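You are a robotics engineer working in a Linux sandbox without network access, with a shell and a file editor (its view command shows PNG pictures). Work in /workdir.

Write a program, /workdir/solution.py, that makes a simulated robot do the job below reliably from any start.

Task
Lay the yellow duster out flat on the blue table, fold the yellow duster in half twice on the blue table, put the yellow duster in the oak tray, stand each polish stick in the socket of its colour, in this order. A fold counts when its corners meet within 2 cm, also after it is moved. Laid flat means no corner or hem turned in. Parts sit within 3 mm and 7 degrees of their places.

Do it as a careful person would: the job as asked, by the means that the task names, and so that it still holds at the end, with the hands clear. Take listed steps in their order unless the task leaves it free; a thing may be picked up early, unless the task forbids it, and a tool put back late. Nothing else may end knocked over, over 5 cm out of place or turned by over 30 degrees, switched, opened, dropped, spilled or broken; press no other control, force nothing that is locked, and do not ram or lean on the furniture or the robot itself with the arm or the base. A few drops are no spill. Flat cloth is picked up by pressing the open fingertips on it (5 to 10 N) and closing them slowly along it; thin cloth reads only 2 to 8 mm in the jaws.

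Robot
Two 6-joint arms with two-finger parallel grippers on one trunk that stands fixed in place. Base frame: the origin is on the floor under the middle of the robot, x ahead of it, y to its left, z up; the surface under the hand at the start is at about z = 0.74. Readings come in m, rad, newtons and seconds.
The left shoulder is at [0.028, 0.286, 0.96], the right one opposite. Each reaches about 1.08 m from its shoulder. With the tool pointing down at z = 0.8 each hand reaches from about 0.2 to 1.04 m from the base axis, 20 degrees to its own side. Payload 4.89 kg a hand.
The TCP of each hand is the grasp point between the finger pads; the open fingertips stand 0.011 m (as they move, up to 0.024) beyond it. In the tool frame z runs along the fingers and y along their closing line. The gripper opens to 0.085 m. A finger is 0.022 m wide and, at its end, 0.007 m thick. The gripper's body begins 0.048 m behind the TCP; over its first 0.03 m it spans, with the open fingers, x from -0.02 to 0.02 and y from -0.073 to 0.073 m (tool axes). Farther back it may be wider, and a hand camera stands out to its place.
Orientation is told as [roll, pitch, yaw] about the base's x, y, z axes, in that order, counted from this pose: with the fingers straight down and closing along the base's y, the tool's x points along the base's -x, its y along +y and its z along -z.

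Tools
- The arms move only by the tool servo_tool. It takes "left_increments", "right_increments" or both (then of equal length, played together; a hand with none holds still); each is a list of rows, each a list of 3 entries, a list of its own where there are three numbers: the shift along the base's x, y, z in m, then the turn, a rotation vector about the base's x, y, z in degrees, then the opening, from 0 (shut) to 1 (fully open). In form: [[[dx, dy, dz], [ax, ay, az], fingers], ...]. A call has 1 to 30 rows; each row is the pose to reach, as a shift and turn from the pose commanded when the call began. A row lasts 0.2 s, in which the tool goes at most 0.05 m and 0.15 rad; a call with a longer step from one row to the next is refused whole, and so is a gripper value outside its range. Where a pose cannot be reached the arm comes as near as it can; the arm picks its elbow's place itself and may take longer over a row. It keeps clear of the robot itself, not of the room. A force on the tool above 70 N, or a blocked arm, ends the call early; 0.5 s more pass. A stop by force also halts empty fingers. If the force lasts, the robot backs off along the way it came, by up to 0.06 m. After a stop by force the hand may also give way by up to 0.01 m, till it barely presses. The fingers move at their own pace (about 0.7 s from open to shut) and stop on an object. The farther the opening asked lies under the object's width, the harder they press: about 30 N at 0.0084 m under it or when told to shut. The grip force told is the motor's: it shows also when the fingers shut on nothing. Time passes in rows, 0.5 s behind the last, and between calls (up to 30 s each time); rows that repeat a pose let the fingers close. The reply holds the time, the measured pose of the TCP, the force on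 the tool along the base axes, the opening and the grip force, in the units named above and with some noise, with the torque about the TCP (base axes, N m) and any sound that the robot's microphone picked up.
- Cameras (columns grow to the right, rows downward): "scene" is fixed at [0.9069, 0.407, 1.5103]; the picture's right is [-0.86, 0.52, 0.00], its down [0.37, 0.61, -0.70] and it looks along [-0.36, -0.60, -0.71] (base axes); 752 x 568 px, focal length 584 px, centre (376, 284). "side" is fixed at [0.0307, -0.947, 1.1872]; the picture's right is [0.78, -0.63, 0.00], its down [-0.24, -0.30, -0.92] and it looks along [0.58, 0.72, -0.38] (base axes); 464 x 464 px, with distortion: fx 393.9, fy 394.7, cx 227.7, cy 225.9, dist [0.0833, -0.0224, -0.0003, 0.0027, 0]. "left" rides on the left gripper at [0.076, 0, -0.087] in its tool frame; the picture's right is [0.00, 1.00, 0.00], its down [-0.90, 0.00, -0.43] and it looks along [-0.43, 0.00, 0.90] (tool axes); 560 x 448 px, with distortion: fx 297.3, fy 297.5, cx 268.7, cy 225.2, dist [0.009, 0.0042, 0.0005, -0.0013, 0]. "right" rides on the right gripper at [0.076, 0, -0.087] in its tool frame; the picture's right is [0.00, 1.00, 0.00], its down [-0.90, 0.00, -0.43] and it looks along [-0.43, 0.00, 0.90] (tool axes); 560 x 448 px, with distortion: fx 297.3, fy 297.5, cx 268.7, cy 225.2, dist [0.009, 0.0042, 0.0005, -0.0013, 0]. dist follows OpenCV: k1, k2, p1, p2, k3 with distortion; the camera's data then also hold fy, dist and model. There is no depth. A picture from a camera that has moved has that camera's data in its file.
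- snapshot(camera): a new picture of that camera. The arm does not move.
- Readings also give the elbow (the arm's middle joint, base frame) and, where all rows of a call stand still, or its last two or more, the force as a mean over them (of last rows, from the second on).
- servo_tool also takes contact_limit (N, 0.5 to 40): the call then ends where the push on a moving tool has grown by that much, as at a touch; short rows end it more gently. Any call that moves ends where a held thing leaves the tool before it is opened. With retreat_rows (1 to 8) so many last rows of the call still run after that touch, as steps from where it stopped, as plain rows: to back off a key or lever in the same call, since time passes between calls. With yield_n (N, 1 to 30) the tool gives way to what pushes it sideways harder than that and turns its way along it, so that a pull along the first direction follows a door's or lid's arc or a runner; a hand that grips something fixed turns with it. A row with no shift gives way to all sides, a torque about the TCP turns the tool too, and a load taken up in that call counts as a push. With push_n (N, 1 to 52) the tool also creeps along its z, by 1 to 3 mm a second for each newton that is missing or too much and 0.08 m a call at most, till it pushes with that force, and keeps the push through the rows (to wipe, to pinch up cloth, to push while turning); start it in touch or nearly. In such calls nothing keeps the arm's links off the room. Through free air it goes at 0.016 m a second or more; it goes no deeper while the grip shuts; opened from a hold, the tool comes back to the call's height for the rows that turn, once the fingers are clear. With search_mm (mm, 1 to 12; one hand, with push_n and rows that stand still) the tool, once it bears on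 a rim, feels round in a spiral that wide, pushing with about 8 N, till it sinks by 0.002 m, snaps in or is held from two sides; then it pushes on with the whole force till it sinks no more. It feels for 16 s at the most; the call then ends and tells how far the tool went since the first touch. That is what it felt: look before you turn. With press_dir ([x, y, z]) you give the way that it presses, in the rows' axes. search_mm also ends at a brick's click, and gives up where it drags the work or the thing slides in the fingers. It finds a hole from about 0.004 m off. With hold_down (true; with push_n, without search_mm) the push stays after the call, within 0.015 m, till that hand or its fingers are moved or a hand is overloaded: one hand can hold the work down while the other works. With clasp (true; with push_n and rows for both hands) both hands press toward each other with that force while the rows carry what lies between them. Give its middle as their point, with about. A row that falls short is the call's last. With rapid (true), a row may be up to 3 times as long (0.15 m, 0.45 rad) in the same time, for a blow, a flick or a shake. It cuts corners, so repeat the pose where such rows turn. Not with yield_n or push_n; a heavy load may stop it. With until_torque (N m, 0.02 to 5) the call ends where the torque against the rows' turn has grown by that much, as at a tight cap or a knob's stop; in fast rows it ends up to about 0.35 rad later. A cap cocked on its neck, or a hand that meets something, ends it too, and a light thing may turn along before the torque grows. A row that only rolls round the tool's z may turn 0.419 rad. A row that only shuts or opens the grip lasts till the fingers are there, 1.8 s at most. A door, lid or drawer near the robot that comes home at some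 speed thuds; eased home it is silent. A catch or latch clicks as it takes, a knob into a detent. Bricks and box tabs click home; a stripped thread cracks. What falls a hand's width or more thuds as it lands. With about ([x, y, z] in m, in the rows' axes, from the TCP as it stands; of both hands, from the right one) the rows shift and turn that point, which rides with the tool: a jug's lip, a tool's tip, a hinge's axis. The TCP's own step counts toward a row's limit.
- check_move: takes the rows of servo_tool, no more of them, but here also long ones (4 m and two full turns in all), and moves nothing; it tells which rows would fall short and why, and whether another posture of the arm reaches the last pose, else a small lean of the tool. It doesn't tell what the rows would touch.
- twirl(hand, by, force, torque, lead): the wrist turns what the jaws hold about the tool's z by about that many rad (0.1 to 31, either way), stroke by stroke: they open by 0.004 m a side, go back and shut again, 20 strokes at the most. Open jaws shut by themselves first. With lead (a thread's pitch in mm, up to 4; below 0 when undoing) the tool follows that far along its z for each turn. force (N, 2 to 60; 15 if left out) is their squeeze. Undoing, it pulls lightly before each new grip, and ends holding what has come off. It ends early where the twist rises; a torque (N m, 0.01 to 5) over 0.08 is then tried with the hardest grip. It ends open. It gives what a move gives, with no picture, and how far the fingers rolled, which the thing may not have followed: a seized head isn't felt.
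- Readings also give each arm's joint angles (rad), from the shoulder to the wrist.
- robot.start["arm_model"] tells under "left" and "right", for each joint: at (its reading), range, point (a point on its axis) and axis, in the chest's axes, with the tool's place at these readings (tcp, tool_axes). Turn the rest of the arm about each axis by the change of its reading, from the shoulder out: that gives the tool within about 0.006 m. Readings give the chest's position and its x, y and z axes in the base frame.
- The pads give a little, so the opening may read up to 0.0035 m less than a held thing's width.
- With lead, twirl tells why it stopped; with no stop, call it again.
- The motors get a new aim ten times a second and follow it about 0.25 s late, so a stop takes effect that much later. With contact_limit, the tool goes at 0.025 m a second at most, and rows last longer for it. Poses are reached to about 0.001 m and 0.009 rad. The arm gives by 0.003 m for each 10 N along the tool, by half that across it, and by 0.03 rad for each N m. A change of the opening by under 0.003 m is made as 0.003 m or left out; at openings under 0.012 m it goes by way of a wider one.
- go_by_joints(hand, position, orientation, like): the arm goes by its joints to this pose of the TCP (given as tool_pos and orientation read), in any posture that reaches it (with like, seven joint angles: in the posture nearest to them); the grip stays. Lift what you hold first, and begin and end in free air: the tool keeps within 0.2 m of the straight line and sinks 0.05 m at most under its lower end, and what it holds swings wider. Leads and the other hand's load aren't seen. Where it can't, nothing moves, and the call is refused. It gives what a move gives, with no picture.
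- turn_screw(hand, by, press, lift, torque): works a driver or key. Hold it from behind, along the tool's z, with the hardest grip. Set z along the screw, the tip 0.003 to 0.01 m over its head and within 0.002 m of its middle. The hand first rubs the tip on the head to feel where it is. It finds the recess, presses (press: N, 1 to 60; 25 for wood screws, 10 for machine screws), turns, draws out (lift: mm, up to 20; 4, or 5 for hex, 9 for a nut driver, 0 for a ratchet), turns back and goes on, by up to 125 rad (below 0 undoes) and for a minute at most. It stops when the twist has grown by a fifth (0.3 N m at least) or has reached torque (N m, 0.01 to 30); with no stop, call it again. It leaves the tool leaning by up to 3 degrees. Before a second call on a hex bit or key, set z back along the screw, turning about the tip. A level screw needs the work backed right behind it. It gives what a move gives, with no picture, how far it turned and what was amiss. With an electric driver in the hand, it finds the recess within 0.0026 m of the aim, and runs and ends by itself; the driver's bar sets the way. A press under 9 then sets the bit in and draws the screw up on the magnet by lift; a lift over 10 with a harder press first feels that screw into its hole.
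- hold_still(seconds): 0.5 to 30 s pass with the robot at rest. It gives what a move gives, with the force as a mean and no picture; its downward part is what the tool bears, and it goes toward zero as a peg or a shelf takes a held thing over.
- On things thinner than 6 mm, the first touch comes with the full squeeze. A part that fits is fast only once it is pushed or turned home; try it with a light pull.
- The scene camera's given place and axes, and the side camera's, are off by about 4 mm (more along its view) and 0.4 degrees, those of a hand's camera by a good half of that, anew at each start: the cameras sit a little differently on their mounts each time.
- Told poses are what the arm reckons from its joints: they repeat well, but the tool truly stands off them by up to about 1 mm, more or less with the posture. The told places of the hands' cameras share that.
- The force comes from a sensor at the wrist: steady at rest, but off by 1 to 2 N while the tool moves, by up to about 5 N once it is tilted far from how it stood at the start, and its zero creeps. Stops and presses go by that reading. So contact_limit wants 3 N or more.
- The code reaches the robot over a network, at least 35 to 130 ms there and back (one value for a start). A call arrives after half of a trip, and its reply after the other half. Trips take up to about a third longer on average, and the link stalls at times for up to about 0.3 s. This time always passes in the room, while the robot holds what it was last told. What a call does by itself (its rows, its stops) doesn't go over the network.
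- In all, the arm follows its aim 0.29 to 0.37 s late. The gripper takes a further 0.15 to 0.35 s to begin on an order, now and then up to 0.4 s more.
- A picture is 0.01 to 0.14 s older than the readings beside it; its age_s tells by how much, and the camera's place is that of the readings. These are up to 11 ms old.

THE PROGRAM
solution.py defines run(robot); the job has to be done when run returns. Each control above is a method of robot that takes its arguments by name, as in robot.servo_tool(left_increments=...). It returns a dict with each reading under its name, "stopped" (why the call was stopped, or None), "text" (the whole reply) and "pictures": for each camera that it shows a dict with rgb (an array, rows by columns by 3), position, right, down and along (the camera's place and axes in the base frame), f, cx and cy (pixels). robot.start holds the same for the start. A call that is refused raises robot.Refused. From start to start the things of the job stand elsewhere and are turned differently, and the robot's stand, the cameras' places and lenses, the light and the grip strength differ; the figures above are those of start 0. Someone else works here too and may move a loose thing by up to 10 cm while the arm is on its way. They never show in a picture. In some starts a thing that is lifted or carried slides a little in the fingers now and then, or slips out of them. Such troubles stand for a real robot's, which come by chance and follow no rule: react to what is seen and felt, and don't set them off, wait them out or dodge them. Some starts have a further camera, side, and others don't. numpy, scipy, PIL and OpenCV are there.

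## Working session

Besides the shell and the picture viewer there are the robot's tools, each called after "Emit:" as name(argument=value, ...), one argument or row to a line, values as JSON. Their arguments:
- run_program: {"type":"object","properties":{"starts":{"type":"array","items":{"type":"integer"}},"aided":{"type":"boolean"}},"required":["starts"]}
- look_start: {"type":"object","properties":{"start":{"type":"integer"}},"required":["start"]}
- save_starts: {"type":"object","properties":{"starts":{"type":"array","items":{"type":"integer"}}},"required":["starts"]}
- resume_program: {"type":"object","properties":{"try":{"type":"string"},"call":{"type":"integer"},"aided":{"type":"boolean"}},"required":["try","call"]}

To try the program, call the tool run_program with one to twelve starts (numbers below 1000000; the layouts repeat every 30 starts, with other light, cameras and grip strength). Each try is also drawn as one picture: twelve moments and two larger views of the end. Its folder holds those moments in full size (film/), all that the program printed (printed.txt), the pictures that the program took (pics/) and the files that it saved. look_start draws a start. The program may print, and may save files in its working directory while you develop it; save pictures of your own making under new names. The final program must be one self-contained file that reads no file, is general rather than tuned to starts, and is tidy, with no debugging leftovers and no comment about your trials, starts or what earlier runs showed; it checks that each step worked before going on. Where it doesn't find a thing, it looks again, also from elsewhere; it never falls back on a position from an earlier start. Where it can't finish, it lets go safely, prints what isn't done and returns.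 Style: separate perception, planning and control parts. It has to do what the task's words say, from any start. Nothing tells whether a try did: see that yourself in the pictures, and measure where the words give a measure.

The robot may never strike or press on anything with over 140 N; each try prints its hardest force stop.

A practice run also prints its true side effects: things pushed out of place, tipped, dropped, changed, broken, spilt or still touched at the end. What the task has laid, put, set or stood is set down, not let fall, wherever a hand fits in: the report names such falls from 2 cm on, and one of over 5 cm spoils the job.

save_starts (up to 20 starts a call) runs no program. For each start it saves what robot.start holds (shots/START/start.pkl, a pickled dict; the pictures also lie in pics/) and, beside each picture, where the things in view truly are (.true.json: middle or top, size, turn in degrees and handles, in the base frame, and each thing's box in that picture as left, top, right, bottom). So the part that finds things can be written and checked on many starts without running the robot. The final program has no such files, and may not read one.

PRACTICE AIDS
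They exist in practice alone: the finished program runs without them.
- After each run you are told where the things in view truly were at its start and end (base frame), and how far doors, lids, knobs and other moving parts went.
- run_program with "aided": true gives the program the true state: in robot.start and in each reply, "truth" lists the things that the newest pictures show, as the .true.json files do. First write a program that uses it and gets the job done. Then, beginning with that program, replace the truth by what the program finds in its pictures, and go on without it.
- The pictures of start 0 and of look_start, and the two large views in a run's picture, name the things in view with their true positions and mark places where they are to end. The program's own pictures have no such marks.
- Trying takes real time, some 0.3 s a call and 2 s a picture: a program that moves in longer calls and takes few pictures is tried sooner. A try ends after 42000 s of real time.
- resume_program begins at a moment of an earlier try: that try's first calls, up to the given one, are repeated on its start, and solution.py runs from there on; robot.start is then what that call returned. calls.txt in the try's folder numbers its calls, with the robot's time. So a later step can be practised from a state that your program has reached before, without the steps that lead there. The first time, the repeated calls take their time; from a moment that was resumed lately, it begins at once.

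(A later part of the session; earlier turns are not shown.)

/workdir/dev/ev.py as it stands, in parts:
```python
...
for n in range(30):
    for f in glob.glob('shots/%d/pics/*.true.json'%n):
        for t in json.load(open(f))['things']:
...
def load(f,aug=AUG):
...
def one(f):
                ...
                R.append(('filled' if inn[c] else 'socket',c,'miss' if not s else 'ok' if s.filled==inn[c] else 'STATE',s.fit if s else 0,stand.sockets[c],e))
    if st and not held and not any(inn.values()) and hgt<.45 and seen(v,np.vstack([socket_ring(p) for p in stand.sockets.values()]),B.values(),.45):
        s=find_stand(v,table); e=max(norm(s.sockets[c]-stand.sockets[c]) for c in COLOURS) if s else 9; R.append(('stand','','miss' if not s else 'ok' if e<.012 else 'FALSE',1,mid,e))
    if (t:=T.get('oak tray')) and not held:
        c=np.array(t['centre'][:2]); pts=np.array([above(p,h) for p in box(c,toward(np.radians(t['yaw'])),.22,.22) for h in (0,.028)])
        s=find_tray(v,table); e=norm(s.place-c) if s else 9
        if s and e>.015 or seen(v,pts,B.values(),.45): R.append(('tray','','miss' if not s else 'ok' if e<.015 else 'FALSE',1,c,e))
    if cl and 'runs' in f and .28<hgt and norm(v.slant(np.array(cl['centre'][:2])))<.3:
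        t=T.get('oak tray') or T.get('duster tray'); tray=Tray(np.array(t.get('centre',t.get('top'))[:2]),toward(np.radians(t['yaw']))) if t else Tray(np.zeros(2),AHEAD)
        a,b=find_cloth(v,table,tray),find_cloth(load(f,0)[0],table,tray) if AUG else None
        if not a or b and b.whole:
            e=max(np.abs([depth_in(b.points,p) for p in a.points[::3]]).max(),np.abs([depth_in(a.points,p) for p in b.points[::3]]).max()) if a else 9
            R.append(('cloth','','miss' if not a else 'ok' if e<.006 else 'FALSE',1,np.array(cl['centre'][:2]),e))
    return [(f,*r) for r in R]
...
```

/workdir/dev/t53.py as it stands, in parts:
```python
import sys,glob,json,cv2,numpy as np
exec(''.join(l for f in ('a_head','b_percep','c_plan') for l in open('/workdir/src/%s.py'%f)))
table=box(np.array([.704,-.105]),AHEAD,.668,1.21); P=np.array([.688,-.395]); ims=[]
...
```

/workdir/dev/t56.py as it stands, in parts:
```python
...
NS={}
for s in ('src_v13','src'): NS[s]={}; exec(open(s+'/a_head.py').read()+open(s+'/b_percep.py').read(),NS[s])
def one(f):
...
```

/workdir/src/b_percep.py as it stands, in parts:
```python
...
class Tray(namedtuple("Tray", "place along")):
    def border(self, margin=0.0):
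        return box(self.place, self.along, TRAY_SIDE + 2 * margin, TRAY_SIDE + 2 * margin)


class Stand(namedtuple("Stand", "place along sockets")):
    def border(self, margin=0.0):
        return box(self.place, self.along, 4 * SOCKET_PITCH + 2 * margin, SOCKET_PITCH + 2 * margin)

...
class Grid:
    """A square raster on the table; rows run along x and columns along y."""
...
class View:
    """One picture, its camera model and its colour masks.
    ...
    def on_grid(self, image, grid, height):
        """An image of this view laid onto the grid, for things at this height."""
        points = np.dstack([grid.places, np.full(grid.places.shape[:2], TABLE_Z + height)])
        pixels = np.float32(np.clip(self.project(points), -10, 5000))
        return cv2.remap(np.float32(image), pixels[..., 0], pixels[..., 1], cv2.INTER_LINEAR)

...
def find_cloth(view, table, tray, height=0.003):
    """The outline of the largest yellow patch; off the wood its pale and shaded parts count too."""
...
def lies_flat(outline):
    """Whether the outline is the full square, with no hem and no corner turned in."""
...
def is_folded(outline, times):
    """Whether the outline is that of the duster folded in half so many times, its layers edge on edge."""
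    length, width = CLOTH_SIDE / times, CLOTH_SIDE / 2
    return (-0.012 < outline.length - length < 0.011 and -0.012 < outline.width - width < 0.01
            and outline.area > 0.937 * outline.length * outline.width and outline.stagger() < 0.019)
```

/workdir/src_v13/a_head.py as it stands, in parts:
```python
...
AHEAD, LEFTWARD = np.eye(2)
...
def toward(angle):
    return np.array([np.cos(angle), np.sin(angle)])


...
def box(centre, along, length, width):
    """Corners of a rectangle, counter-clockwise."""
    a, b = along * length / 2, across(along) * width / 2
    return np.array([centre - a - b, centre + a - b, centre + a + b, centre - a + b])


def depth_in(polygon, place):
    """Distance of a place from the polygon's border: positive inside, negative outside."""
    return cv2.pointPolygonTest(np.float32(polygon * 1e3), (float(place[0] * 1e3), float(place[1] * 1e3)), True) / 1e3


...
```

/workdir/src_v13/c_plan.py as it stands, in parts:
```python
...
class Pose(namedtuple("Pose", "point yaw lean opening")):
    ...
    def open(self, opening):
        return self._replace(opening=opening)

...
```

```bash
cd /workdir; cat src/e_job.py
```

```text
# ---------------------------------------------------------------------------------------------
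# The job
# ---------------------------------------------------------------------------------------------

ROUNDS, ATTEMPTS = 30, 10


class Scene:
    """Finds the things with the cameras and keeps where they were last seen."""

    def __init__(self, arms):
        self.arms, self.sticks = arms, {}
        views = self.survey()
        self.stand = self.seek("stand", lambda view: find_stand(view, self.table), None, 0.3, views=views)
        self.tray = self.seek("tray", lambda view: find_tray(view, self.table), None, 0.42, views=views)
        self.note_sticks(views)
        for colour in COLOURS:
            if colour not in self.sticks:
                self.locate_stick(colour)
        self.cloth = self.seek("duster", self.cloth_in, None, 0.5, views=views)
        log("table", self.table[[0, 2]], "tray", self.tray, "stand", self.stand.place)  #dbg

    def survey(self):
        """Finds the table by looking over it, and again if it lies otherwise than thought; returns the last views."""
        first = {camera: View(picture, fingers=camera in HANDS)
                 for camera, picture in self.arms.robot.start["pictures"].items() if camera != "side"}
        self.table, seen = find_table(first.values()), [view for camera, view in first.items() if camera in HANDS]
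        if self.table is None:
            self.table = box(np.array([0.7, 0.0]), AHEAD, 0.7, 1.4)        # all that the arms reach
        for _ in range(3):
            views = [self.look(place, 0.5, yaw=0) for place in survey_places(self.table)]
            seen += views
            guess, self.table = self.table, find_table(seen)
            if self.table is None:
                raise Trouble("the blue table was not found")
            if abs(self.table - guess).max() < 0.06:
                break
        return views

    def look(self, place, distance, hand=None, yaw=None):
        """A hand camera's view of a place on the table."""
        hand = hand or nearer_hand(place)
        if yaw is None:
            pose = best_look_pose(hand, place, distance, self.arms.pose(hand).yaw)
        else:
            pose = look_pose(hand, place, distance, yaw)[0]
        self.arms.travel({hand: pose})
        return self.arms.view(hand)

    def hints(self, find, last_place, views):
        """Places worth a close look: the last one, those in the given views, then those from a new search."""
        def new_views():
            yield from views
            yield self.arms.view("scene")
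            for shift, distance in (((0, 0), 0.5), ((0.05, 0.14), 0.4), ((-0.05, -0.14), 0.4)):
                for place in survey_places(self.table):
                    yield self.look(place + shift, distance)

        if last_place is not None:
            yield last_place
        for view in new_views():
            if thing := find(view):
                yield thing.place

    def seek(self, name, find, last_place, distance, hand=None, views=()):
        """A thing as seen from close by and in the middle of the picture."""
        for tries, place in enumerate(self.hints(find, last_place, views)):
            aside = toward(2.4 * tries) * 0.2 * distance * (tries % 3 == 2)        # sheen may hide it from right above
            for attempt in range(3):
                thing = find(self.look(place + aside, distance + 0.05 * attempt, hand))
                if thing is None:
                    break
                if getattr(thing, "whole", True) and norm(thing.place - place) < 0.2 * distance or attempt == 2:
                    return thing
                place = thing.place
        raise Trouble(f"the {name} was not found")

    def calibrate(self, hand, find, poses):
        """Sees a thing from two poses, half a turn apart, which shows the camera's error and removes it."""
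        views = []
        for pose in poses:
            self.arms.travel({hand: pose})
            views.append(self.arms.view(hand))
        things = [find(view) for view in views]
        if all(thing and getattr(thing, "whole", True) for thing in things):
            offset = camera_offset(views, [thing.place for thing in things])
            log("camera offset", hand, offset * 1000)  #dbg
            if norm(offset) < 0.009:
                self.arms.camera_offset[hand] += offset

    def cloth_in(self, view, height=0.003):
        self.note_sticks([view])
        return find_cloth(view, self.table, self.tray, height)

    def note_sticks(self, views):
        for colour in COLOURS:
            seen = [(norm(view.slant(stick.place)) + 3 * (1 - stick.fit), stick) for view in views
                    if (stick := find_stick(view, colour, self.table, self.stand))]
            if seen:
                self.sticks[colour] = min(seen, key=lambda entry: entry[0])[1]

    def locate_stick(self, colour, hand=None):
        def find(view):
            self.note_sticks([view])
            return find_stick(view, colour, self.table, self.stand)

        last = self.sticks[colour].place if colour in self.sticks else None
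        self.sticks[colour] = self.seek(colour + " stick", find, last, 0.25, hand)
        log("stick", colour, self.sticks[colour], truth_of(colour + " polish stick"))  #dbg
        return self.sticks[colour]

    def locate_socket(self, colour, hand):
        socket = self.seek(colour + " socket", lambda view: find_socket(view, colour, self.table),
                           self.stand.sockets[colour], 0.25, hand)
        log("socket", colour, (socket.place - self.stand.sockets[colour]) * 1000, socket.fit, socket.filled, truth_of(colour + " polish stick"))  #dbg
        self.stand = self.stand.moved_to(colour, socket.place)
        return socket

    def locate_cloth(self, expected=None, distance=0.5, height=0.003, hand=None):
        last = self.cloth.place if expected is None else expected
        self.cloth = self.seek("duster", lambda view: self.cloth_in(view, height), last, distance, hand)
        log_cloth(self.cloth)  #dbg
        return self.cloth

    def corner_height(self, side):
        """How far the duster's corner on this side stands over the table, seen from both sides of its diagonal."""
        corner = max(self.cloth.frame(), key=side.dot)
        hand, outward = nearer_hand(corner), unit(corner - self.cloth.place)
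        views = [self.look(corner - outward * 0.06 + across(outward) * offset, 0.27, hand, heading(-outward))
                 for offset in (0.15, -0.15)]
        outlines = [self.cloth_in(view, 0.0) for view in views]
        return parallax_height(views, [outline.farthest(outward) for outline in outlines]) if all(outlines) else 0.0

    def locate_tray(self):
        self.tray = self.seek("tray", lambda view: find_tray(view, self.table), self.tray.place, 0.42)
        return self.tray

    def has_room(self, place):
        """Whether fingers can press on the table or the tray's floor here."""
        in_tray = depth_in(self.tray.border(), place) > 0.04
        return in_tray or depth_in(self.table, place) > 0.02 and clear_of(place, self.obstacles(), 0.04)

    def obstacles(self):
        return [self.tray.border(), self.stand.border()]

    def sticks_but(self, colour):
        return np.array([stick.place for other, stick in self.sticks.items() if other != colour])

    def things_but(self, colour):
        """Points along the borders of everything on the table except one stick."""
        borders = self.obstacles() + [place + STICK_RADIUS * RIM[::5] for place in self.sticks_but(colour)]
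        points = [np.linspace(a, b, int(norm(b - a) / 0.01) + 2)
                  for border in borders for a, b in zip(border, np.roll(border, -1, 0))]
        return np.vstack(points + [self.cloth.points[::4]])


class StickWork:
    """Moves the sticks aside and stands them in their sockets."""

    def __init__(self, arms, scene):
        self.arms, self.scene = arms, scene

    def grasp(self, hand, pose):
        """Shuts the fingers on a stick; False if there was none."""
        self.arms.travel({hand: pose.moved(rise=0.035)})
        if self.arms.move({hand: [pose]}, contact_limit=4):
            self.arms.rise([hand])
            return False
        self.arms.set_jaws([hand], 0)
        log("grasp", hand, self.arms.width(hand), self.arms.squeeze(hand))  #dbg
        if not self.arms.holds_stick(hand):
            self.arms.let_go([hand], STICK_OPENING)
        return self.arms.holds_stick(hand)

    def carry(self, hand, way):
        """False, with the hand open and raised, if the stick is lost on the way."""
        self.arms.move({hand: [pose.open(0) for pose in way]}, 0.15)
        if not self.arms.holds_stick(hand):
            print("A stick slipped out of the fingers; it is looked for and taken again.")
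            self.arms.let_go([hand], STICK_OPENING)
        return self.arms.holds_stick(hand)

    def set_down(self, hand, pose):
        self.arms.move({hand: [pose.open(0).moved(rise=-0.008)]}, contact_limit=4)
        log("set down", (self.arms.pose(hand).point - pose.point) * 1000)  #dbg
        self.arms.let_go([hand], STICK_OPENING)

    def set_upright(self, colour, stick, places):
        things = self.scene.things_but(colour)
        for hand, pose, tilt in plan_righting(stick, things):
            if goal := plan_set_down(hand, places, pose.yaw, tilt, things):
                place, standing = goal
                turned = stick_pose(stick.place, pose.yaw, tilt).moved(rise=0.07)
                way = [pose.moved(rise=0.09), turned, standing.moved(rise=0.07), standing.moved(rise=0.015)]
                if self.grasp(hand, pose) and self.carry(hand, way):
                    self.set_down(hand, standing)
                    self.scene.sticks[colour] = Stick(place, None, 1.0)
                return
        raise Trouble(f"the {colour} stick lies out of reach")

    def bring(self, colour, is_good, keep_out, cost, looking_hand=None):
        """Stands a stick on a place that is_good accepts, with both hands in turn if need be; returns it as seen."""
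        for _ in range(8):
            stick = self.scene.locate_stick(colour, looking_hand if is_good(self.scene.sticks[colour].place) else None)
            if stick.axis is None and is_good(stick.place):
                return stick
            things, others = self.scene.things_but(colour), self.scene.sticks_but(colour)
            free = free_places(self.scene.table, things, [self.scene.stand.border(0.085), self.scene.tray.border()])
            good = sorted((p for p in free if is_good(p) and clear_of(p, keep_out, 0)),
                          key=lambda p: norm(p - stick.place) + cost(p) + 0.3 * passes(stick.place, p, others))
            between = sorted((p for p in free if all(reaches_upright(hand, p) for hand in HANDS)),
                             key=lambda p: norm(p - stick.place))
            if stick.axis is not None:
                self.set_upright(colour, stick, between + good)
            elif not (self.shift(colour, stick, good, things) or self.shift(colour, stick, between, things)):
                raise Trouble(f"the {colour} stick is out of reach")
        raise Trouble(f"the {colour} stick could not be moved")

    def shift(self, colour, stick, places, things):
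        """Carries an upright stick to the first of the places that a hand can bring it to; False if none can."""
        plans = []
        for hand in HANDS:
            if grasp := plan_stick_grasp(hand, stick.place, things, 0):
                effort, yaw, tilt = grasp
                if goal := plan_set_down(hand, places, yaw, tilt, things):
                    rank = next(k for k, place in enumerate(places) if place is goal[0])
                    plans.append((effort + rank / len(places), hand, stick_pose(stick.place, yaw, tilt), *goal))
        if not plans:
            return False
        _, hand, pose, place, standing = min(plans, key=lambda plan: plan[0])
        rise = carrying_height(stick.place, place, things, self.scene.sticks_but(colour))
        log("shift", colour, hand, pose, place, rise)  #dbg
        way = [pose.moved(rise=rise), standing.moved(rise=rise), standing.moved(rise=min(rise, 0.046))]
        if self.grasp(hand, pose) and self.carry(hand, way):
            self.set_down(hand, standing)
            self.scene.sticks[colour] = Stick(place, None, 1.0)
        return True

    def inserting_hand(self, colour):
        return max(HANDS, key=lambda hand: spare_over(hand, self.scene.stand.sockets[colour]))

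    def clear_away(self, lane):
        """Moves every stick out of the lane and away from the duster."""
        def clearance(place):
            return min(-depth_in(lane.border(0.05), place), -depth_in(self.scene.cloth.points, place) - 0.09)

        moved = False
        for _ in range(2 * len(COLOURS)):
            in_the_way = [colour for colour, stick in self.scene.sticks.items() if clearance(stick.place) < 0]
            if not in_the_way:
                return moved
            colour = max(in_the_way, key=lambda c: self.scene.sticks[c].place[1])
            hand, moved = self.inserting_hand(colour), True
            self.bring(colour, lambda place: clearance(place) >= 0, [lane.border(0.075, beyond=0.06)],
                       lambda place: 0.3 * (not reaches_upright(hand, place)) + 5 * max(0, 0.025 - clearance(place)))
        raise Trouble("the sticks could not be moved out of the duster's way")

    def insert(self, colour):
        """Stands a stick in its socket, again and again until it is seen there.

        One that does not go in may have turned in the fingers, so it is stood on the table and taken afresh.
        """
        scene, search_mm = self.scene, NARROW_SEARCH
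        for _ in range(8):
            hand = self.inserting_hand(colour)
            if scene.locate_socket(colour, hand).filled:
                return
            stick = self.bring(colour, lambda place: reaches_upright(hand, place), [],
                               lambda place: 5 * max(0, 0.03 - spare_over(hand, place)), hand)
            yaw = -SIDE[hand] * np.pi / 2 + wrap(heading(scene.stand.along) + SIDE[hand] * np.pi / 2, np.pi)
            things = scene.things_but(colour)
            grasp = plan_stick_grasp(hand, stick.place, things, yaw, most_tilt=0)
            if grasp and self.grasp(hand, pose := stick_pose(stick.place, grasp[1], 0)):
                lifted, low, high = way_to_socket(pose, scene.stand.sockets[colour], yaw, things)
                if self.carry(hand, [lifted, low, high]) and self.sight_socket(hand, colour, yaw):
                    self.push_home(hand, colour, yaw, search_mm)
                if self.arms.holds_stick(hand) and self.carry(hand, [high, low.moved(rise=0.02)]):
                    log("put back")  #dbg
                    self.set_down(hand, low.at(low.point, pose.height))
                    scene.sticks[colour], search_mm = Stick(low.point[:2], None, 1.0), WIDE_SEARCH
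< truncated lines 282-307 >
...ht + too_high:
                arms.play({hand: [arms.pose(hand)] * 10}, push_n=10, **feeling)
                peek(arms, hand); log("search", feeling, (arms.pose(hand).point - seated.point) * 1000, truth_of(colour + " polish stick"))  #dbg
        if arms.pose(hand).height > seated.height + RIM_LEVEL:
            self.carry(hand, [arms.pose(hand).moved(rise=0.025), seated.moved(rise=0.077)])
        else:
            scene.stand = scene.stand.moved_to(colour, arms.pose(hand).point[:2])
            scene.sticks[colour] = Stick(scene.stand.sockets[colour], None, 1.0)
            arms.let_go([hand], 0.038)

    def insert_all(self):
        scene = self.scene
        for hand, colour in {self.inserting_hand(colour): colour for colour in COLOURS}.items():
            place = scene.locate_socket(colour, hand).place
            scene.calibrate(hand, lambda view: find_socket(view, colour, scene.table),
                            [socket_look_pose(hand, place, yaw).open(FULL_OPENING) for yaw in half_turn(hand, place)])
        waiting = list(COLOURS)
        while waiting:
            colour = min(waiting, key=lambda name: norm(scene.sticks[name].place - scene.stand.place))
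            self.insert(colour)
            waiting.remove(colour)


class ClothWork:
    """Lays the duster out, folds it and puts it away."""

    def __init__(self, arms, scene, sticks):
        self.arms, self.scene, self.sticks = arms, scene, sticks
        self.lane = plan_lane(scene.table, scene.tray, scene.stand)
        self.held, self.missed, self.loose_side = [], [], np.zeros(2)
        log(self.lane)  #dbg

    def take(self, holds, poses, push, firmly=True):
        """Pinches the cloth at all holds; if one hand gets none, all let go again."""
        holding = self.arms.pinch(holds, push, firmly) if self.arms.touch_down(poses) else []
        if len(holding) < len(holds):
            self.missed += [hold.place for hand, hold in holds.items() if hand not in holding]
            self.arms.let_go(list(holds), PINCH_OPENING)
            return False
        self.missed, self.loose_side = [], np.zeros(2)
        return True

    def span(self):
        return norm(self.arms.pose("left").point - self.arms.pose("right").point)

    def swing(self, hands, place, height):
        return self.arms.carry_cloth(swing_ways({hand: self.arms.pose(hand) for hand in hands}, place, height), 0.15)

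    def spread_out(self, hands, direction):
        """Opens the fingers low over the table while they smooth the pinched cloth out in a direction."""
        down = {hand: self.arms.pose(hand) for hand in hands}
        self.arms.play({hand: [pose.moved(direction * w / 2, np.sin(norm(pose.lean)) * w / 2).open(w)
                               for w in np.linspace(0.014, PINCH_OPENING, 6)] for hand, pose in down.items()})
        self.arms.rise(hands)
        self.held = [pose.point[:2] for pose in down.values()] if len(hands) == 2 else []

    def hang_by_one_hand(self, hand):
        """Lets the duster hang out and lays it down aslant; returns where it will be."""
        track = track_aslant(self.lane, hand)
        self.swing([hand], *track[0])
        self.arms.carry_cloth(track_ways(track[1:], 0, [hand]), 0.13)
        self.spread_out([hand], np.zeros(2))
        return (track[0][0] + 1.5 * track[-1][0]) / 2.5

    def hang_by_both_hands(self):
        """Draws the hanging duster taut between the hands and lays it down over the table's edge."""
        arms, aloft = self.arms, (self.lane.at(0.05), HANG_HEIGHT)
        if self.swing(HANDS, *aloft):
            arms.draw_taut(track_ways([aloft], 0.4))
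        span = self.span() - 0.01
        lane = self.lane.for_span(span)
        track = track_over_edge(lane)
        if not all(arms.holds_cloth(hand) for hand in HANDS):
            track = [(lane.at(lane.reach - 0.08), 0.05), *track[-2:]]
        log("span", self.span(), [(self.arms.width(h), self.arms.state[h + "_ft_force"][1]) for h in HANDS])  #dbg
        arms.carry_cloth(track_ways(track, span), 0.11)
        self.spread_out(HANDS, AHEAD)
        return lane.at(lane.reach - 0.14)

    def drag(self, ways, goal):
        self.arms.drag(ways)
        self.held, self.missed = [], []
        return self.scene.locate_cloth(goal)

    def slide(self, outline, shift):
        """Draws the duster over the table, which pulls out ridges and unrolls a trailing hem."""
        ways = plan_slide(outline, shift)
        log("slide", shift, ways and list(ways))  #dbg
        return self.drag(ways, outline.place + shift) if ways else outline

    def smooth(self, outline):
        """Draws the duster clear of the table's edge.

        A nearly flat one is then drawn back, which pulls out the fingers' ridge, and has its corners stroked.
        """
        nearly_flat = outline.cover > 0.75
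        if (room := outline.points[:, 0].min() - self.lane.near) < (0.055 if nearly_flat else 0.01):
            outline = self.slide(outline, ((0.09 if nearly_flat else 0.06) - max(room, -0.02)) * AHEAD)
        if outline.cover > 0.8:
            room = outline.points[:, 0].min() - self.lane.near
            outline = self.slide(outline, -np.clip(room - 0.02, 0.02, 0.1) * AHEAD)
        if outline.cover > 0.93:
            log("iron")  #dbg
            for hand, way in smoothing_strokes(outline):
                if all(clear_of(pose.point, self.scene.obstacles(), 0.03) for pose in way):
                    self.arms.stroke(hand, way)
            outline = self.scene.locate_cloth()
        return outline

    def turn(self, outline, facing, goal=None):
        """Turns the duster so that what faces this heading will face the lane's; None if the arms cannot."""
        goal = self.lane.home if goal is None else goal
        ways = plan_turn(outline, wrap(self.lane.facing - facing), goal, self.scene.has_room)
        if ways: log("turn", -facing, [ways["left"][k].yaw for k in (0, -1)])  #dbg
        return ways and self.drag(ways, goal)

    def has_room(self, lift):
        return all(self.scene.has_room(hold.place) for hold in lift.holds.values())

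    def two_hand_lift(self, outline, turns_left=2):
        """The most promising lift by both hands, for which the duster may first be turned; or None."""
        turn_cost = 0.6 if turns_left < 2 else 0.06 if outline.cover > 0.42 else 0.15
        for right, left in hem_pairs(outline, self.lane, self.held, self.missed, turn_cost):
            lift = pair_lift(outline, right, left, self.lane)
            if lift and self.has_room(lift):
                return lift
            if turns_left and (after := self.turn(outline, facing_of(left.place, right.place))):
                return self.two_hand_lift(after, turns_left - 1)
        return None

    def one_hand_lift(self, outline):
        lift = None
        for lift in one_hand_lifts(outline, self.missed, self.loose_side):
            if self.has_room(lift):
                break
        if lift is None:
            raise Trouble("the duster is out of reach")
        return lift

    def lay_flat(self):
        """Hangs the duster by what look like two of its corners and lays it down, again and again until it is flat.

        One that is folded small, or gets no flatter, is hung from one hand.
        """
        scene, best, stalled = self.scene, 0.0, 0
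        outline = scene.locate_cloth()
        for _ in range(ROUNDS):
            if self.sticks.clear_away(self.lane):
                outline = scene.locate_cloth()
            if lies_flat(outline):
                return
            stalled = 0 if outline.cover > min(best + 0.04, 0.7) else stalled + 1
            best = max(best, outline.cover)
            by_one_hand = stalled >= 4 or self.loose_side.any()
            lift = not by_one_hand and self.two_hand_lift(outline) or self.one_hand_lift(scene.cloth)
            log_lift(lift)  #dbg
            if not self.take(*lift, PINCH_PUSH):
                outline = scene.locate_cloth()
            elif len(lift.holds) == 1:
                outline, best = scene.locate_cloth(self.hang_by_one_hand(*lift.holds)), 0.0
            else:
                outline = self.smooth(scene.locate_cloth(self.hang_by_both_hands()))
        if not lies_flat(outline):
            raise Trouble("the duster could not be laid flat")

    def turn_curl_away(self):
        """Turns the flat duster if the corner that would end on top curls up, since it would not meet the others."""
        for _ in range(3):
            curls = self.scene.corner_height(TOP_CORNER) >= 0.008
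            if not (curls and self.turn(self.scene.cloth, self.lane.facing + np.pi / 2)):
                return
            self.lay_flat()

    def fold_once(self, eye):
        """Pinches both ends of the crease, so that the halves hang side by side, and lays them down on each other."""
        track = laying_track(self.lane.at(0), AHEAD, EDGE_PROFILE)
        for _ in range(4):
            outline = self.scene.locate_cloth(hand=eye)
            holds = first_fold_holds(outline)
            facing = facing_of(holds["left"].place, holds["right"].place)
            lift = Lift(holds, press_poses(holds, PINCH_OPENING, cameras_out(facing)))
            log_lift(Lift(holds, lift.poses or {}))  #dbg
            if lift.poses is None or not self.has_room(lift):
                self.turn(outline, facing)
            elif self.take(*lift, PINCH_PUSH):
                span = self.span()
                self.swing(HANDS, *track[0])
                self.arms.carry_cloth(track_ways(track, span, trail=FIRST_TRAIL), 0.09)
                self.arms.slip_off(HANDS)
                break
        return is_folded(self.scene.locate_cloth(track[-1][0] - AHEAD * CLOTH_SIDE / 5, 0.42, 0.006, eye), 1)

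    def take_strip(self, fold):
        """Pinches up a ridge at the strip's side and follows it to the middle, where a pinch would take one layer."""
        hand, hold = fold.hand, Hold(fold.pinch.point[:2], fold.pinch.closing, np.zeros(2))
        if not self.take({hand: hold}, {hand: fold.pinch}, DEEP_PUSH, firmly=False):
            return False
        for pose in fold.clamps:
            if not self.arms.step_along(hand, pose):
                self.arms.let_go([hand], 0.016)
                return False
        return True

    def lies_folded(self, outline, floor=0.0):
        """Whether the duster is folded twice with its corners together; one rolled under props the others up."""
        return is_folded(outline, 2) and self.scene.corner_height(self.loose_side) < floor + 0.016

    def fold_again(self, eye):
        """Lifts the strip by its middle and lays its halves on each other; the new crease is left standing up."""
        for _ in range(4):
            outline = self.scene.locate_cloth(hand=eye)
            fold = plan_second_fold(outline, self.lane, self.scene.tray)
            log("fold2", fold and (fold.hand, fold.pinch.yaw, norm(fold.pinch.lean)))  #dbg
            if fold is None or not self.scene.has_room(fold.pinch.point[:2]):
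                self.slide(outline, self.lane.home - outline.place)
            elif self.take_strip(fold):
                self.arms.carry_cloth({fold.hand: fold.way}, 0.09)
                log("held", round(self.arms.width(fold.hand) * 1e3, 1), self.arms.squeeze(fold.hand))  #dbg
                self.arms.let_go([fold.hand])
                self.loose_side = -AHEAD - LEFTWARD
                return self.lies_folded(self.scene.locate_cloth(fold.place, 0.33, 0.006, eye))
        return False

    def fold_twice(self):
        scene, cloth = self.scene, self.scene.cloth
        eye = nearer_hand(cloth.place)
        scene.calibrate(eye, scene.cloth_in, [look_pose(eye, cloth.place, 0.5, yaw)[0]
                                              for yaw in half_turn(eye, cloth.place, cloth.along)])
        return self.fold_once(eye) and self.fold_again(eye)

    def raise_crease(self, outline):
        """Pinches the second crease up at one end; it stays raised when it is let go."""
        hold = crease_corner_hold(outline)
        hand = nearer_hand(hold.place)
        poses = press_poses({hand: hold}, CREASE_OPENING, cameras_out(0))
        if poses and self.take({hand: hold}, poses, CREASE_PUSH, firmly=False):
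            self.spread_out([hand], hold.closing)

    def put_in_tray(self):
        """Takes the folded duster by its second crease and draws it into the tray over the rim."""
        arms, scene = self.arms, self.scene
        for _ in range(4):
            tray, outline = scene.locate_tray(), scene.locate_cloth(None, 0.33, 0.006)
            scoop = is_folded(outline, 2) and plan_scoop(outline, tray)
            log("scoop plan", scoop and (scoop.hand, scoop.clamp, scoop.inward))  #dbg
            if not scoop:
                return False
            hand = scoop.hand
            if arms.scoop(hand, scoop.approach, scoop.closing):
                arms.carry_cloth({hand: [scoop.lifted, scoop.way_into(tray)[0]]}, 0.09)
                seen = find_tray(arms.view(hand), scene.table)
                log("tray seen", seen and (seen.place - tray.place) * 1000)  #dbg
                if seen and norm(seen.place - tray.place) > 0.015:
                    tray = seen
                arms.carry_cloth({hand: scoop.way_into(tray)}, 0.08)
                log("laid", round(arms.width(hand) * 1e3, 1), arms.squeeze(hand))  #dbg
                arms.slip_off([hand])
                self.loose_side = -scoop.inward - across(scoop.inward)
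                outline = scene.locate_cloth(tray.place, 0.33, 0.011, hand)
                inside = all(depth_in(tray.border(), point) > 0.004 for point in outline.points)
                return inside and self.lies_folded(outline, TRAY_FLOOR)
            arms.slip_off([hand])
            self.raise_crease(scene.locate_cloth(None, 0.33, 0.006))
        return False

    def finish(self):
        """Lays out, folds and stows the duster; if a fold or the stowing goes wrong it starts afresh."""
        for _ in range(ATTEMPTS):
            self.lay_flat()
            self.turn_curl_away()
            log("FLAT")  #dbg
            if self.fold_twice() and self.put_in_tray():
                return
            print("The duster did not come out truly folded.")
            log("AGAIN")  #dbg
        raise Trouble("a fold did not come out true")


def run(robot):
    arms, undone = Arms(robot), ["the duster is not folded and in the tray", "the sticks are not all in their sockets"]
    try:
        scene = Scene(arms)
        sticks = StickWork(arms, scene)
        ClothWork(arms, scene, sticks).finish()
        undone.pop(0)
        log("TRAY ok")  #dbg
        sticks.insert_all()
        log("DONE")  #dbg
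        print("Done: the duster is folded and in the tray, and the sticks stand in their sockets.")
    except (Trouble, robot.Refused) as trouble:
        log("TROUBLE", trouble)  #dbg
        print(f"Stopped because {trouble}: {' and '.join(undone)}.")
    arms.withdraw()
```

```bash
cd /workdir; grep -n "def is_folded" -A22 src/*.py; grep -n "def first_fold_holds" -A16 src/c_plan.py; grep -n "def slip_off" -A22 src/d_control.py; grep -n "def lies_flat" -A16 src/*.py
cat > dev/t51.py <<'E'
# close top views: t51.py RUNDIR pic pic ...
import sys,glob,json,cv2,numpy as np
exec(''.join(l for f in ('a_head','b_percep','c_plan') for l in open('/workdir/src/%s.py'%f)))
d=sys.argv[1]; n=int(d.split('start')[1])%30
T={t['name']:t for f in glob.glob('shots/%d/pics/*.true.json'%n) for t in json.load(open(f))['things']}
table=box(np.array(T['blue table']['top'][:2])+[.006,0],AHEAD,.668,1.21); tr=T['duster tray']; tray=Tray(np.array(tr['top'][:2]),toward(np.radians(tr['yaw'])))
ims=[]
for k in sys.argv[2:]:
    f=glob.glob(d+'/pics/%s_*t.png'%k)[0]
    p=json.load(open(f[:-3]+'json')); p['rgb']=cv2.imread(f)[...,::-1].copy()
    v=View(p,fingers=True); o=find_cloth(v,table,tray,0.006)
    g=Grid(o.place,.18,.0009); im=np.uint8(v.on_grid(p['rgb'],g,.006))[...,::-1].copy()
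    cv2.putText(im,'%s %.2f %s %s'%(k,o.cover,is_folded(o,1),is_folded(o,2)),(2,14),0,.5,(255,255,255),1); ims.append(im)
ims+=[ims[0]*0]*(-len(ims)%4); cv2.imwrite('v/b.jpg',np.vstack([np.hstack(ims[i:i+4]) for i in range(0,len(ims),4)]))
E
python3 dev/t51.py runs/095_start487 209 232 467 501 613 687 758 843 992 1096 1281 1314
```

```text
src/b_percep.py:491:def is_folded(outline, times):
src/b_percep.py-492-    """Whether the outline is that of the duster folded in half so many times, its layers edge on edge."""
src/b_percep.py-493-    length, width = CLOTH_SIDE / times, CLOTH_SIDE / 2
src/b_percep.py-494-    return (-0.012 < outline.length - length < 0.011 and -0.012 < outline.width - width < 0.01
src/b_percep.py-495-            and outline.area > 0.937 * outline.length * outline.width and outline.stagger() < 0.019)
454:def first_fold_holds(outline):
455-    middle, line = next_crease(outline, LEFTWARD)
456-    return {hand: Hold(outline.edge_point(middle, line * side) - line * side * 0.016, across(line), np.zeros(2))
457-            for hand, side in SIDE.items()}
458-
459-
460-class Clamp(namedtuple("Clamp", "roll yaw")):
461-    """A hold on a crease, leaning along it to the left by roll and turned by yaw.
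462-
463-    The roll stays the same while the crease is carried, or the pads would twist the layers.
464-    """
465-
466-    def pose(self, place, height, facing, trail=0.0):
467-        ahead = toward(facing)
468-        tilt = turn(flat(across(ahead)), trail) @ turn(flat(-ahead), self.roll)
469-        axes = tilt @ turn(UP, facing + self.yaw) @ TOOL_DOWN
470-        return pose_with_axes(above(place, height), axes, 0, facing + self.yaw)
222:    def slip_off(self, hands):
223-        """Opens leaning hands a little and draws them back along their fingers."""
224-        self.set_jaws(hands, 0.02)
225-        poses = {hand: self.pose(hand) for hand in hands}
226-        self.move({hand: [reaching(hand, pose._replace(point=pose.point - 0.035 * pose.axes[:, 2]))]
227-                   for hand, pose in poses.items()}, 0.06)
228-
229-    def withdraw(self):
230-        """Sets down whatever is still held and takes both hands to rest."""
231-        if shut := [hand for hand in HANDS if self.opening[hand] == 0]:
232-            self.move({hand: [self.pose(hand).at(self.pose(hand).point, 0.005)] for hand in shut}, contact_limit=4)
233-            self.let_go(shut, STICK_OPENING)
234-        self.travel({})
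235-
src/b_percep.py:482:def lies_flat(outline):
src/b_percep.py-483-    """Whether the outline is the full square, with no hem and no corner turned in."""
src/b_percep.py-484-    frame = outline.frame()
src/b_percep.py-485-    sides, diagonals = norm(frame - np.roll(frame, 1, 0)), norm(frame[:2] - frame[2:])
src/b_percep.py-486-    hems = np.linspace(frame, np.roll(frame, 1, 0), 15).reshape(-1, 2)
src/b_percep.py-487-    return (outline.cover > 0.94 and sides.min() > CLOTH_SIDE - 0.012 and abs(diagonals[0] - diagonals[1]) < 0.012
src/b_percep.py-488-            and outline.notch() < 0.0053 and all(norm(outline.points - place).min() < 0.0105 for place in hems))
src/b_percep.py-489-
src/b_percep.py-490-
src/b_percep.py-491-def is_folded(outline, times):
src/b_percep.py-492-    """Whether the outline is that of the duster folded in half so many times, its layers edge on edge."""
src/b_percep.py-493-    length, width = CLOTH_SIDE / times, CLOTH_SIDE / 2
src/b_percep.py-494-    return (-0.012 < outline.length - length < 0.011 and -0.012 < outline.width - width < 0.01
src/b_percep.py-495-            and outline.area > 0.937 * outline.length * outline.width and outline.stagger() < 0.019)
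```

View /workdir/v/b.jpg

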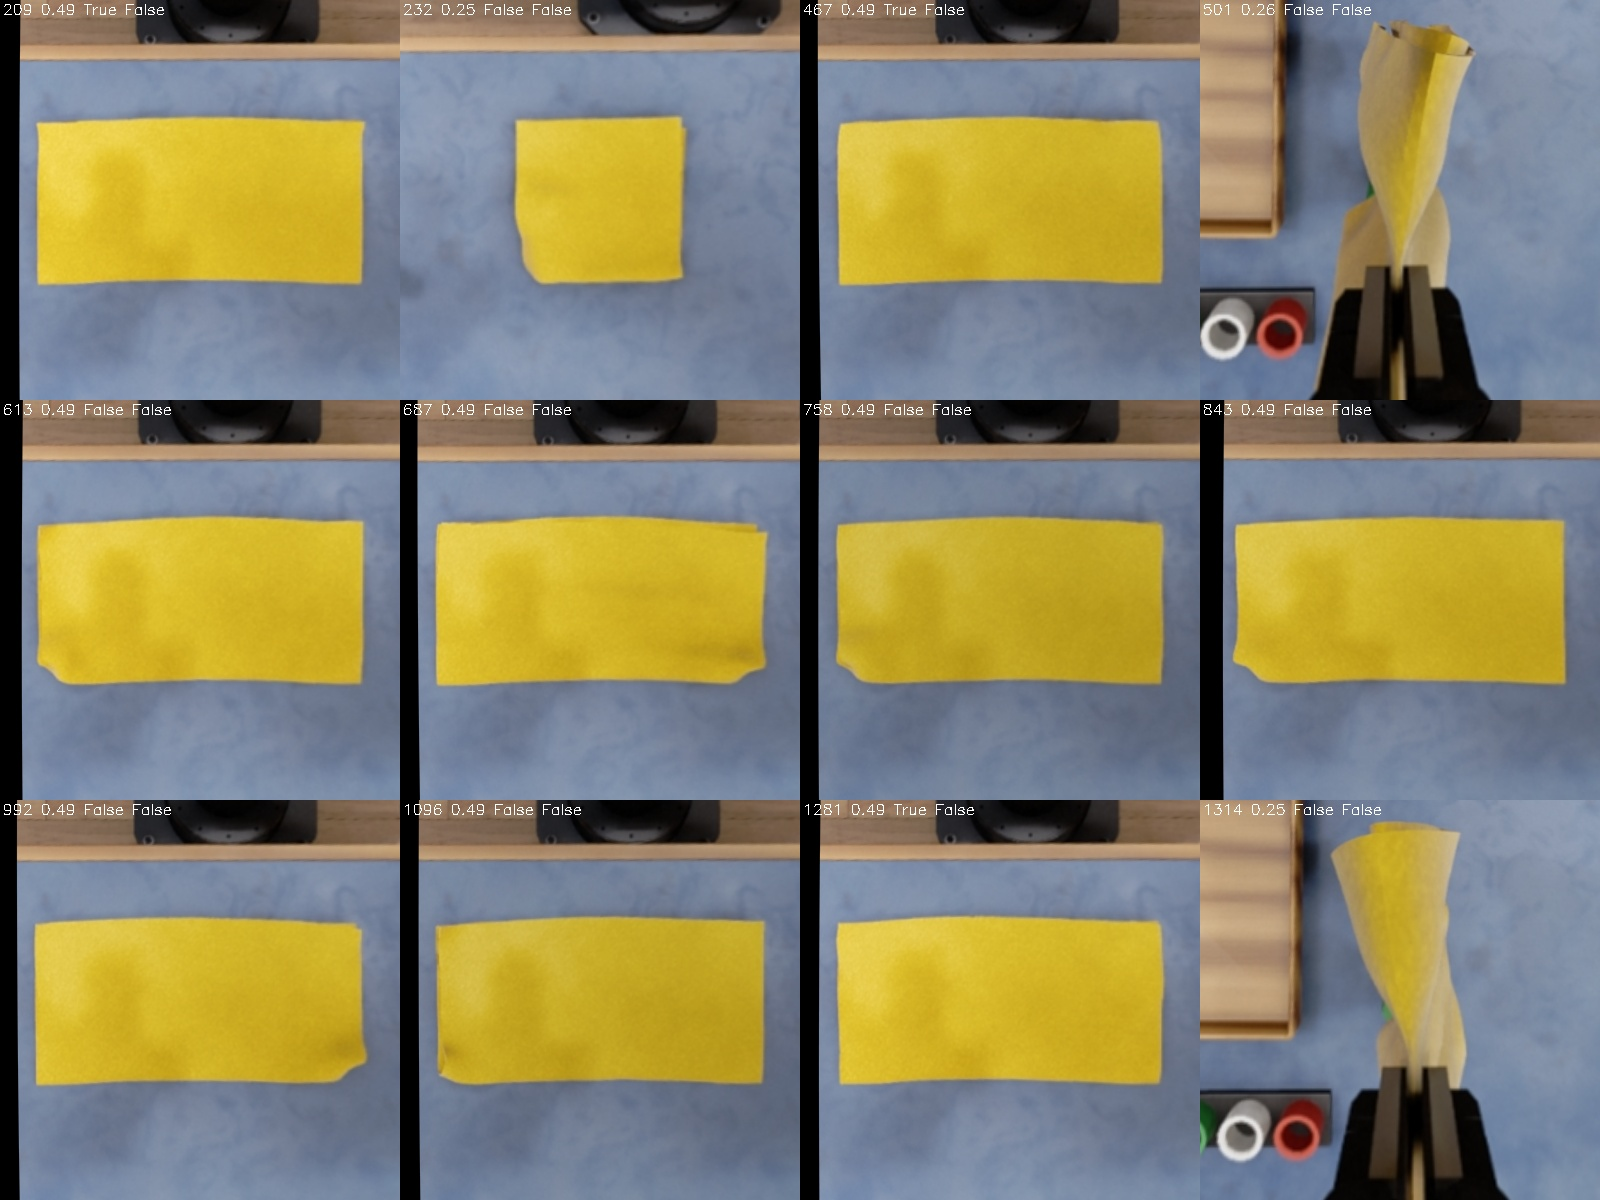

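```bash
cd /workdir
for d in runs/083_* runs/088_* runs/089_* runs/093_* runs/094_* runs/095_*; do n=$(grep -c "truly folded" $d/printed.txt); [ $n -gt 0 ] && echo -n "$d:$n "; done; echo; cat dev/t50.py; sed -n 1,60p src/a_head.py; nproc
```

```text
runs/089_start342:2 runs/089_start344:1 runs/089_start362:1 runs/089_start363:1 runs/089_start392:1 runs/093_start452:1 runs/093_start455:3 runs/093_start456:2 runs/093_start460:2 runs/094_start465:1 runs/094_start468:2 runs/094_start470:2 runs/094_start473:1 runs/095_start476:1 runs/095_start478:3 runs/095_start487:8 
# last flat / once / twice folded / tray views of unlogged runs: t50.py RUN
import sys,glob,json,cv2,numpy as np
from multiprocessing import Pool
exec(''.join(l for f in ('a_head','b_percep','c_plan') for l in open('/workdir/src/%s.py'%f)))
def one(d):
    cv2.setNumThreads(1)
    n=int(d.split('start')[1])%30
    T={t['name']:t for f in glob.glob('shots/%d/pics/*.true.json'%n) for t in json.load(open(f))['things']}
    table=box(np.array(T['blue table']['top'][:2])+[.006,0],AHEAD,.668,1.21); tr=T['duster tray']; tray=Tray(np.array(tr['top'][:2]),toward(np.radians(tr['yaw'])))
    tests=[lambda o:depth_in(tray.border(),o.place)>0 and is_folded(o,2),lambda o:depth_in(tray.border(),o.place)<0 and is_folded(o,2),lambda o:is_folded(o,1),lambda o:o.cover>.9 and lies_flat(o)]
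    ims=[]
    for f in sorted(glob.glob(d+'/pics/*[t].png'),key=lambda f:-int(f.split('/')[-1].split('_')[0])):
        p=json.load(open(f[:-3]+'json'))
        if p['position'][2]<1.04: continue
        p['rgb']=cv2.imread(f)[...,::-1].copy()
        v=View(p,fingers=True); o=find_cloth(v,table,tray,(.011,.006,.006,.003)[len(ims)])
        if o and o.whole and tests[len(ims)](o):
            h=(.13,.13,.195,.195)[len(ims)]; g=Grid(o.place,h,h/100); im=np.uint8(v.on_grid(p['rgb'],g,.005))[...,::-1].copy()
            cv2.putText(im,'%s %dx%d'%(d.split('start')[1],o.length*1e3,o.width*1e3),(2,12),0,.45,(255,255,255),1); ims.append(im)
            if len(ims)==4: break
    ims+=[np.zeros((200,200,3),np.uint8)]*(4-len(ims))
    return np.hstack(ims[::-1])
if __name__=='__main__':
    r=Pool(6).map(one,sorted(glob.glob('runs/%s_start*'%sys.argv[1]))); r+=[r[0]*0]*(len(r)%2)
    cv2.imwrite('v/stages_%s.jpg'%sys.argv[1],np.vstack([np.hstack(r[i:i+2]) for i in range(0,len(r),2)]))
"""Lay out and fold a duster, put it in its tray, and stand four polish sticks in their sockets.

Perception turns pictures into places and outlines on the table, planning chooses holds and paths,
control moves the arms, and Job takes the steps in their order and checks each one.
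All lengths are in metres, all places in the base frame.
"""
from collections import namedtuple
from itertools import permutations, product

import cv2
import numpy as np
from scipy.optimize import minimize
from scipy.spatial.transform import Rotation

# The things of the job
TABLE_Z, TABLE_COLOUR = 0.74, np.array([116.0, 129.0, 149.0])
CLOTH_SIDE = 0.295
TRAY_SIDE, TRAY_HEIGHT, TRAY_FLOOR = 0.22, 0.028, 0.005
STICK_RADIUS, STICK_LENGTH = 0.013, 0.06
SOCKET_RADIUS, SOCKET_PITCH, SOCKET_FLOOR, SOCKET_TOP = 0.0195, 0.048, 0.008, 0.028
COLOURS = ("red", "white", "green", "blue")

# The robot
HANDS = ("left", "right")
SIDE = {"left": 1, "right": -1}
SHOULDER = {"left": np.array([0.06, 0.42, 0.96]), "right": np.array([0.06, -0.42, 0.96])}
UPPER_ARM, FOREARM, WRIST_OFFSET, WRIST_LINK, TOOL_LENGTH, WRIST_RANGE = 0.425, 0.392, 0.134, 0.1, 0.242, 2.9
FULL_OPENING, FINGER_WIDTH, FINGER_THICKNESS, SHUT_TIPS = 0.085, 0.022, 0.007, 0.024
CAMERA_PLACE = np.array([0.076, 0.0, -0.087])
CLEAR_SIGHT = np.array([-0.174, 0.0, 0.985])        # middle of what a hand camera sees past the fingers
TOOL_DOWN = np.diag([-1.0, 1.0, -1.0])
UP = np.array([0.0, 0.0, 1.0])
AHEAD, LEFTWARD = np.eye(2)


class Trouble(Exception):
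    """A step cannot be finished."""


# ---------------------------------------------------------------------------------------------
# Geometry
# ---------------------------------------------------------------------------------------------

def norm(v):
    return np.linalg.norm(v, axis=-1)


def unit(v):
    return np.asarray(v, float) / np.maximum(norm(v), 1e-9)[..., None]


def across(v):
    """The plane vector v turned left by a right angle."""
    return np.array([-v[1], v[0]])


def heading(v):
    return np.arctan2(v[1], v[0])


2
```

```bash
cd /workdir; cat > dev/t52.py <<'E'
# every first-fold result of the runs that refolded
import sys,glob,json,cv2,numpy as np
from multiprocessing import Pool
exec(''.join(l for f in ('a_head','b_percep','c_plan') for l in open('/workdir/src/%s.py'%f)))
def one(d):
    cv2.setNumThreads(1)
    n=int(d.split('start')[1])%30
    T={t['name']:t for f in glob.glob('shots/%d/pics/*.true.json'%n) for t in json.load(open(f))['things']}
    table=box(np.array(T['blue table']['top'][:2])+[.006,0],AHEAD,.668,1.21); tr=T['duster tray']; tray=Tray(np.array(tr['top'][:2]),toward(np.radians(tr['yaw'])))
    ims=[]; stage=0; seq=''
    for f in sorted(glob.glob(d+'/pics/*[t].png'),key=lambda f:int(f.split('/')[-1].split('_')[0])):
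        p=json.load(open(f[:-3]+'json'))
        if p['position'][2]<1.03: continue
        p['rgb']=cv2.imread(f)[...,::-1].copy()
        v=View(p,fingers=True); o=find_cloth(v,table,tray,.003 if stage==0 else .006 if stage<3 else .011)
        if not(o and o.whole): continue
        if o.cover>.9:
            stage=1 if lies_flat(find_cloth(v,table,tray,.003)) or stage==1 else 0; continue
        if stage==1 and .4<o.cover<.6: ok=is_folded(o,1)
        elif stage==2 and o.cover<.42: ok=is_folded(o,2)
        elif stage==3 and depth_in(tray.border(),o.place)>0.07: ok=is_folded(o,2)
        else:
            if stage==1: stage=0
            continue
        seq+=str(stage)+('' if ok else 'x ')
        if not ok:
            g=Grid(o.place,.17,.0017); im=np.uint8(v.on_grid(p['rgb'],g,.005))[...,::-1].copy()
            cv2.putText(im,'%s:%s s%d'%(d.split('start')[1],f.split('/')[-1].split('_')[0],stage),(2,12),0,.45,(255,255,255),1); ims.append(cv2.resize(im,(200,200)))
        stage=stage+1 if ok else 0
    print(d,seq,flush=True)
    return ims
if __name__=='__main__':
    ds=[d for r in sys.argv[1:] for d in sorted(glob.glob('runs/%s_start*'%r)) if 'truly folded' in open(d+'/printed.txt').read()]
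    r=sum(Pool(2).map(one,ds),[]); r+=[r[0]*0]*(-len(r)%8)
    cv2.imwrite('v/b.jpg',np.vstack([np.hstack(r[i:i+8]) for i in range(0,len(r),8)]))
E
timeout 560 python3 dev/t52.py 089 093 094 095
```

```text
runs/089_start362 12x 123
runs/089_start342 12123x 123
runs/089_start363 123x 123
runs/089_start344 12x 123
runs/089_start392 123x 123
runs/093_start455 1231x 12x 123
runs/093_start452 123123
runs/093_start456 12x 12x 123
runs/093_start460 12x 12x 123
runs/094_start465 1x 123
runs/094_start468 12x 1x 123
runs/094_start473 12x 123
runs/095_start476 12x 123
runs/094_start470 123x 12123
runs/095_start478 1212x 12123
runs/095_start487 12x 123x 1x 1x 1x 1x 1x 1x 123
```

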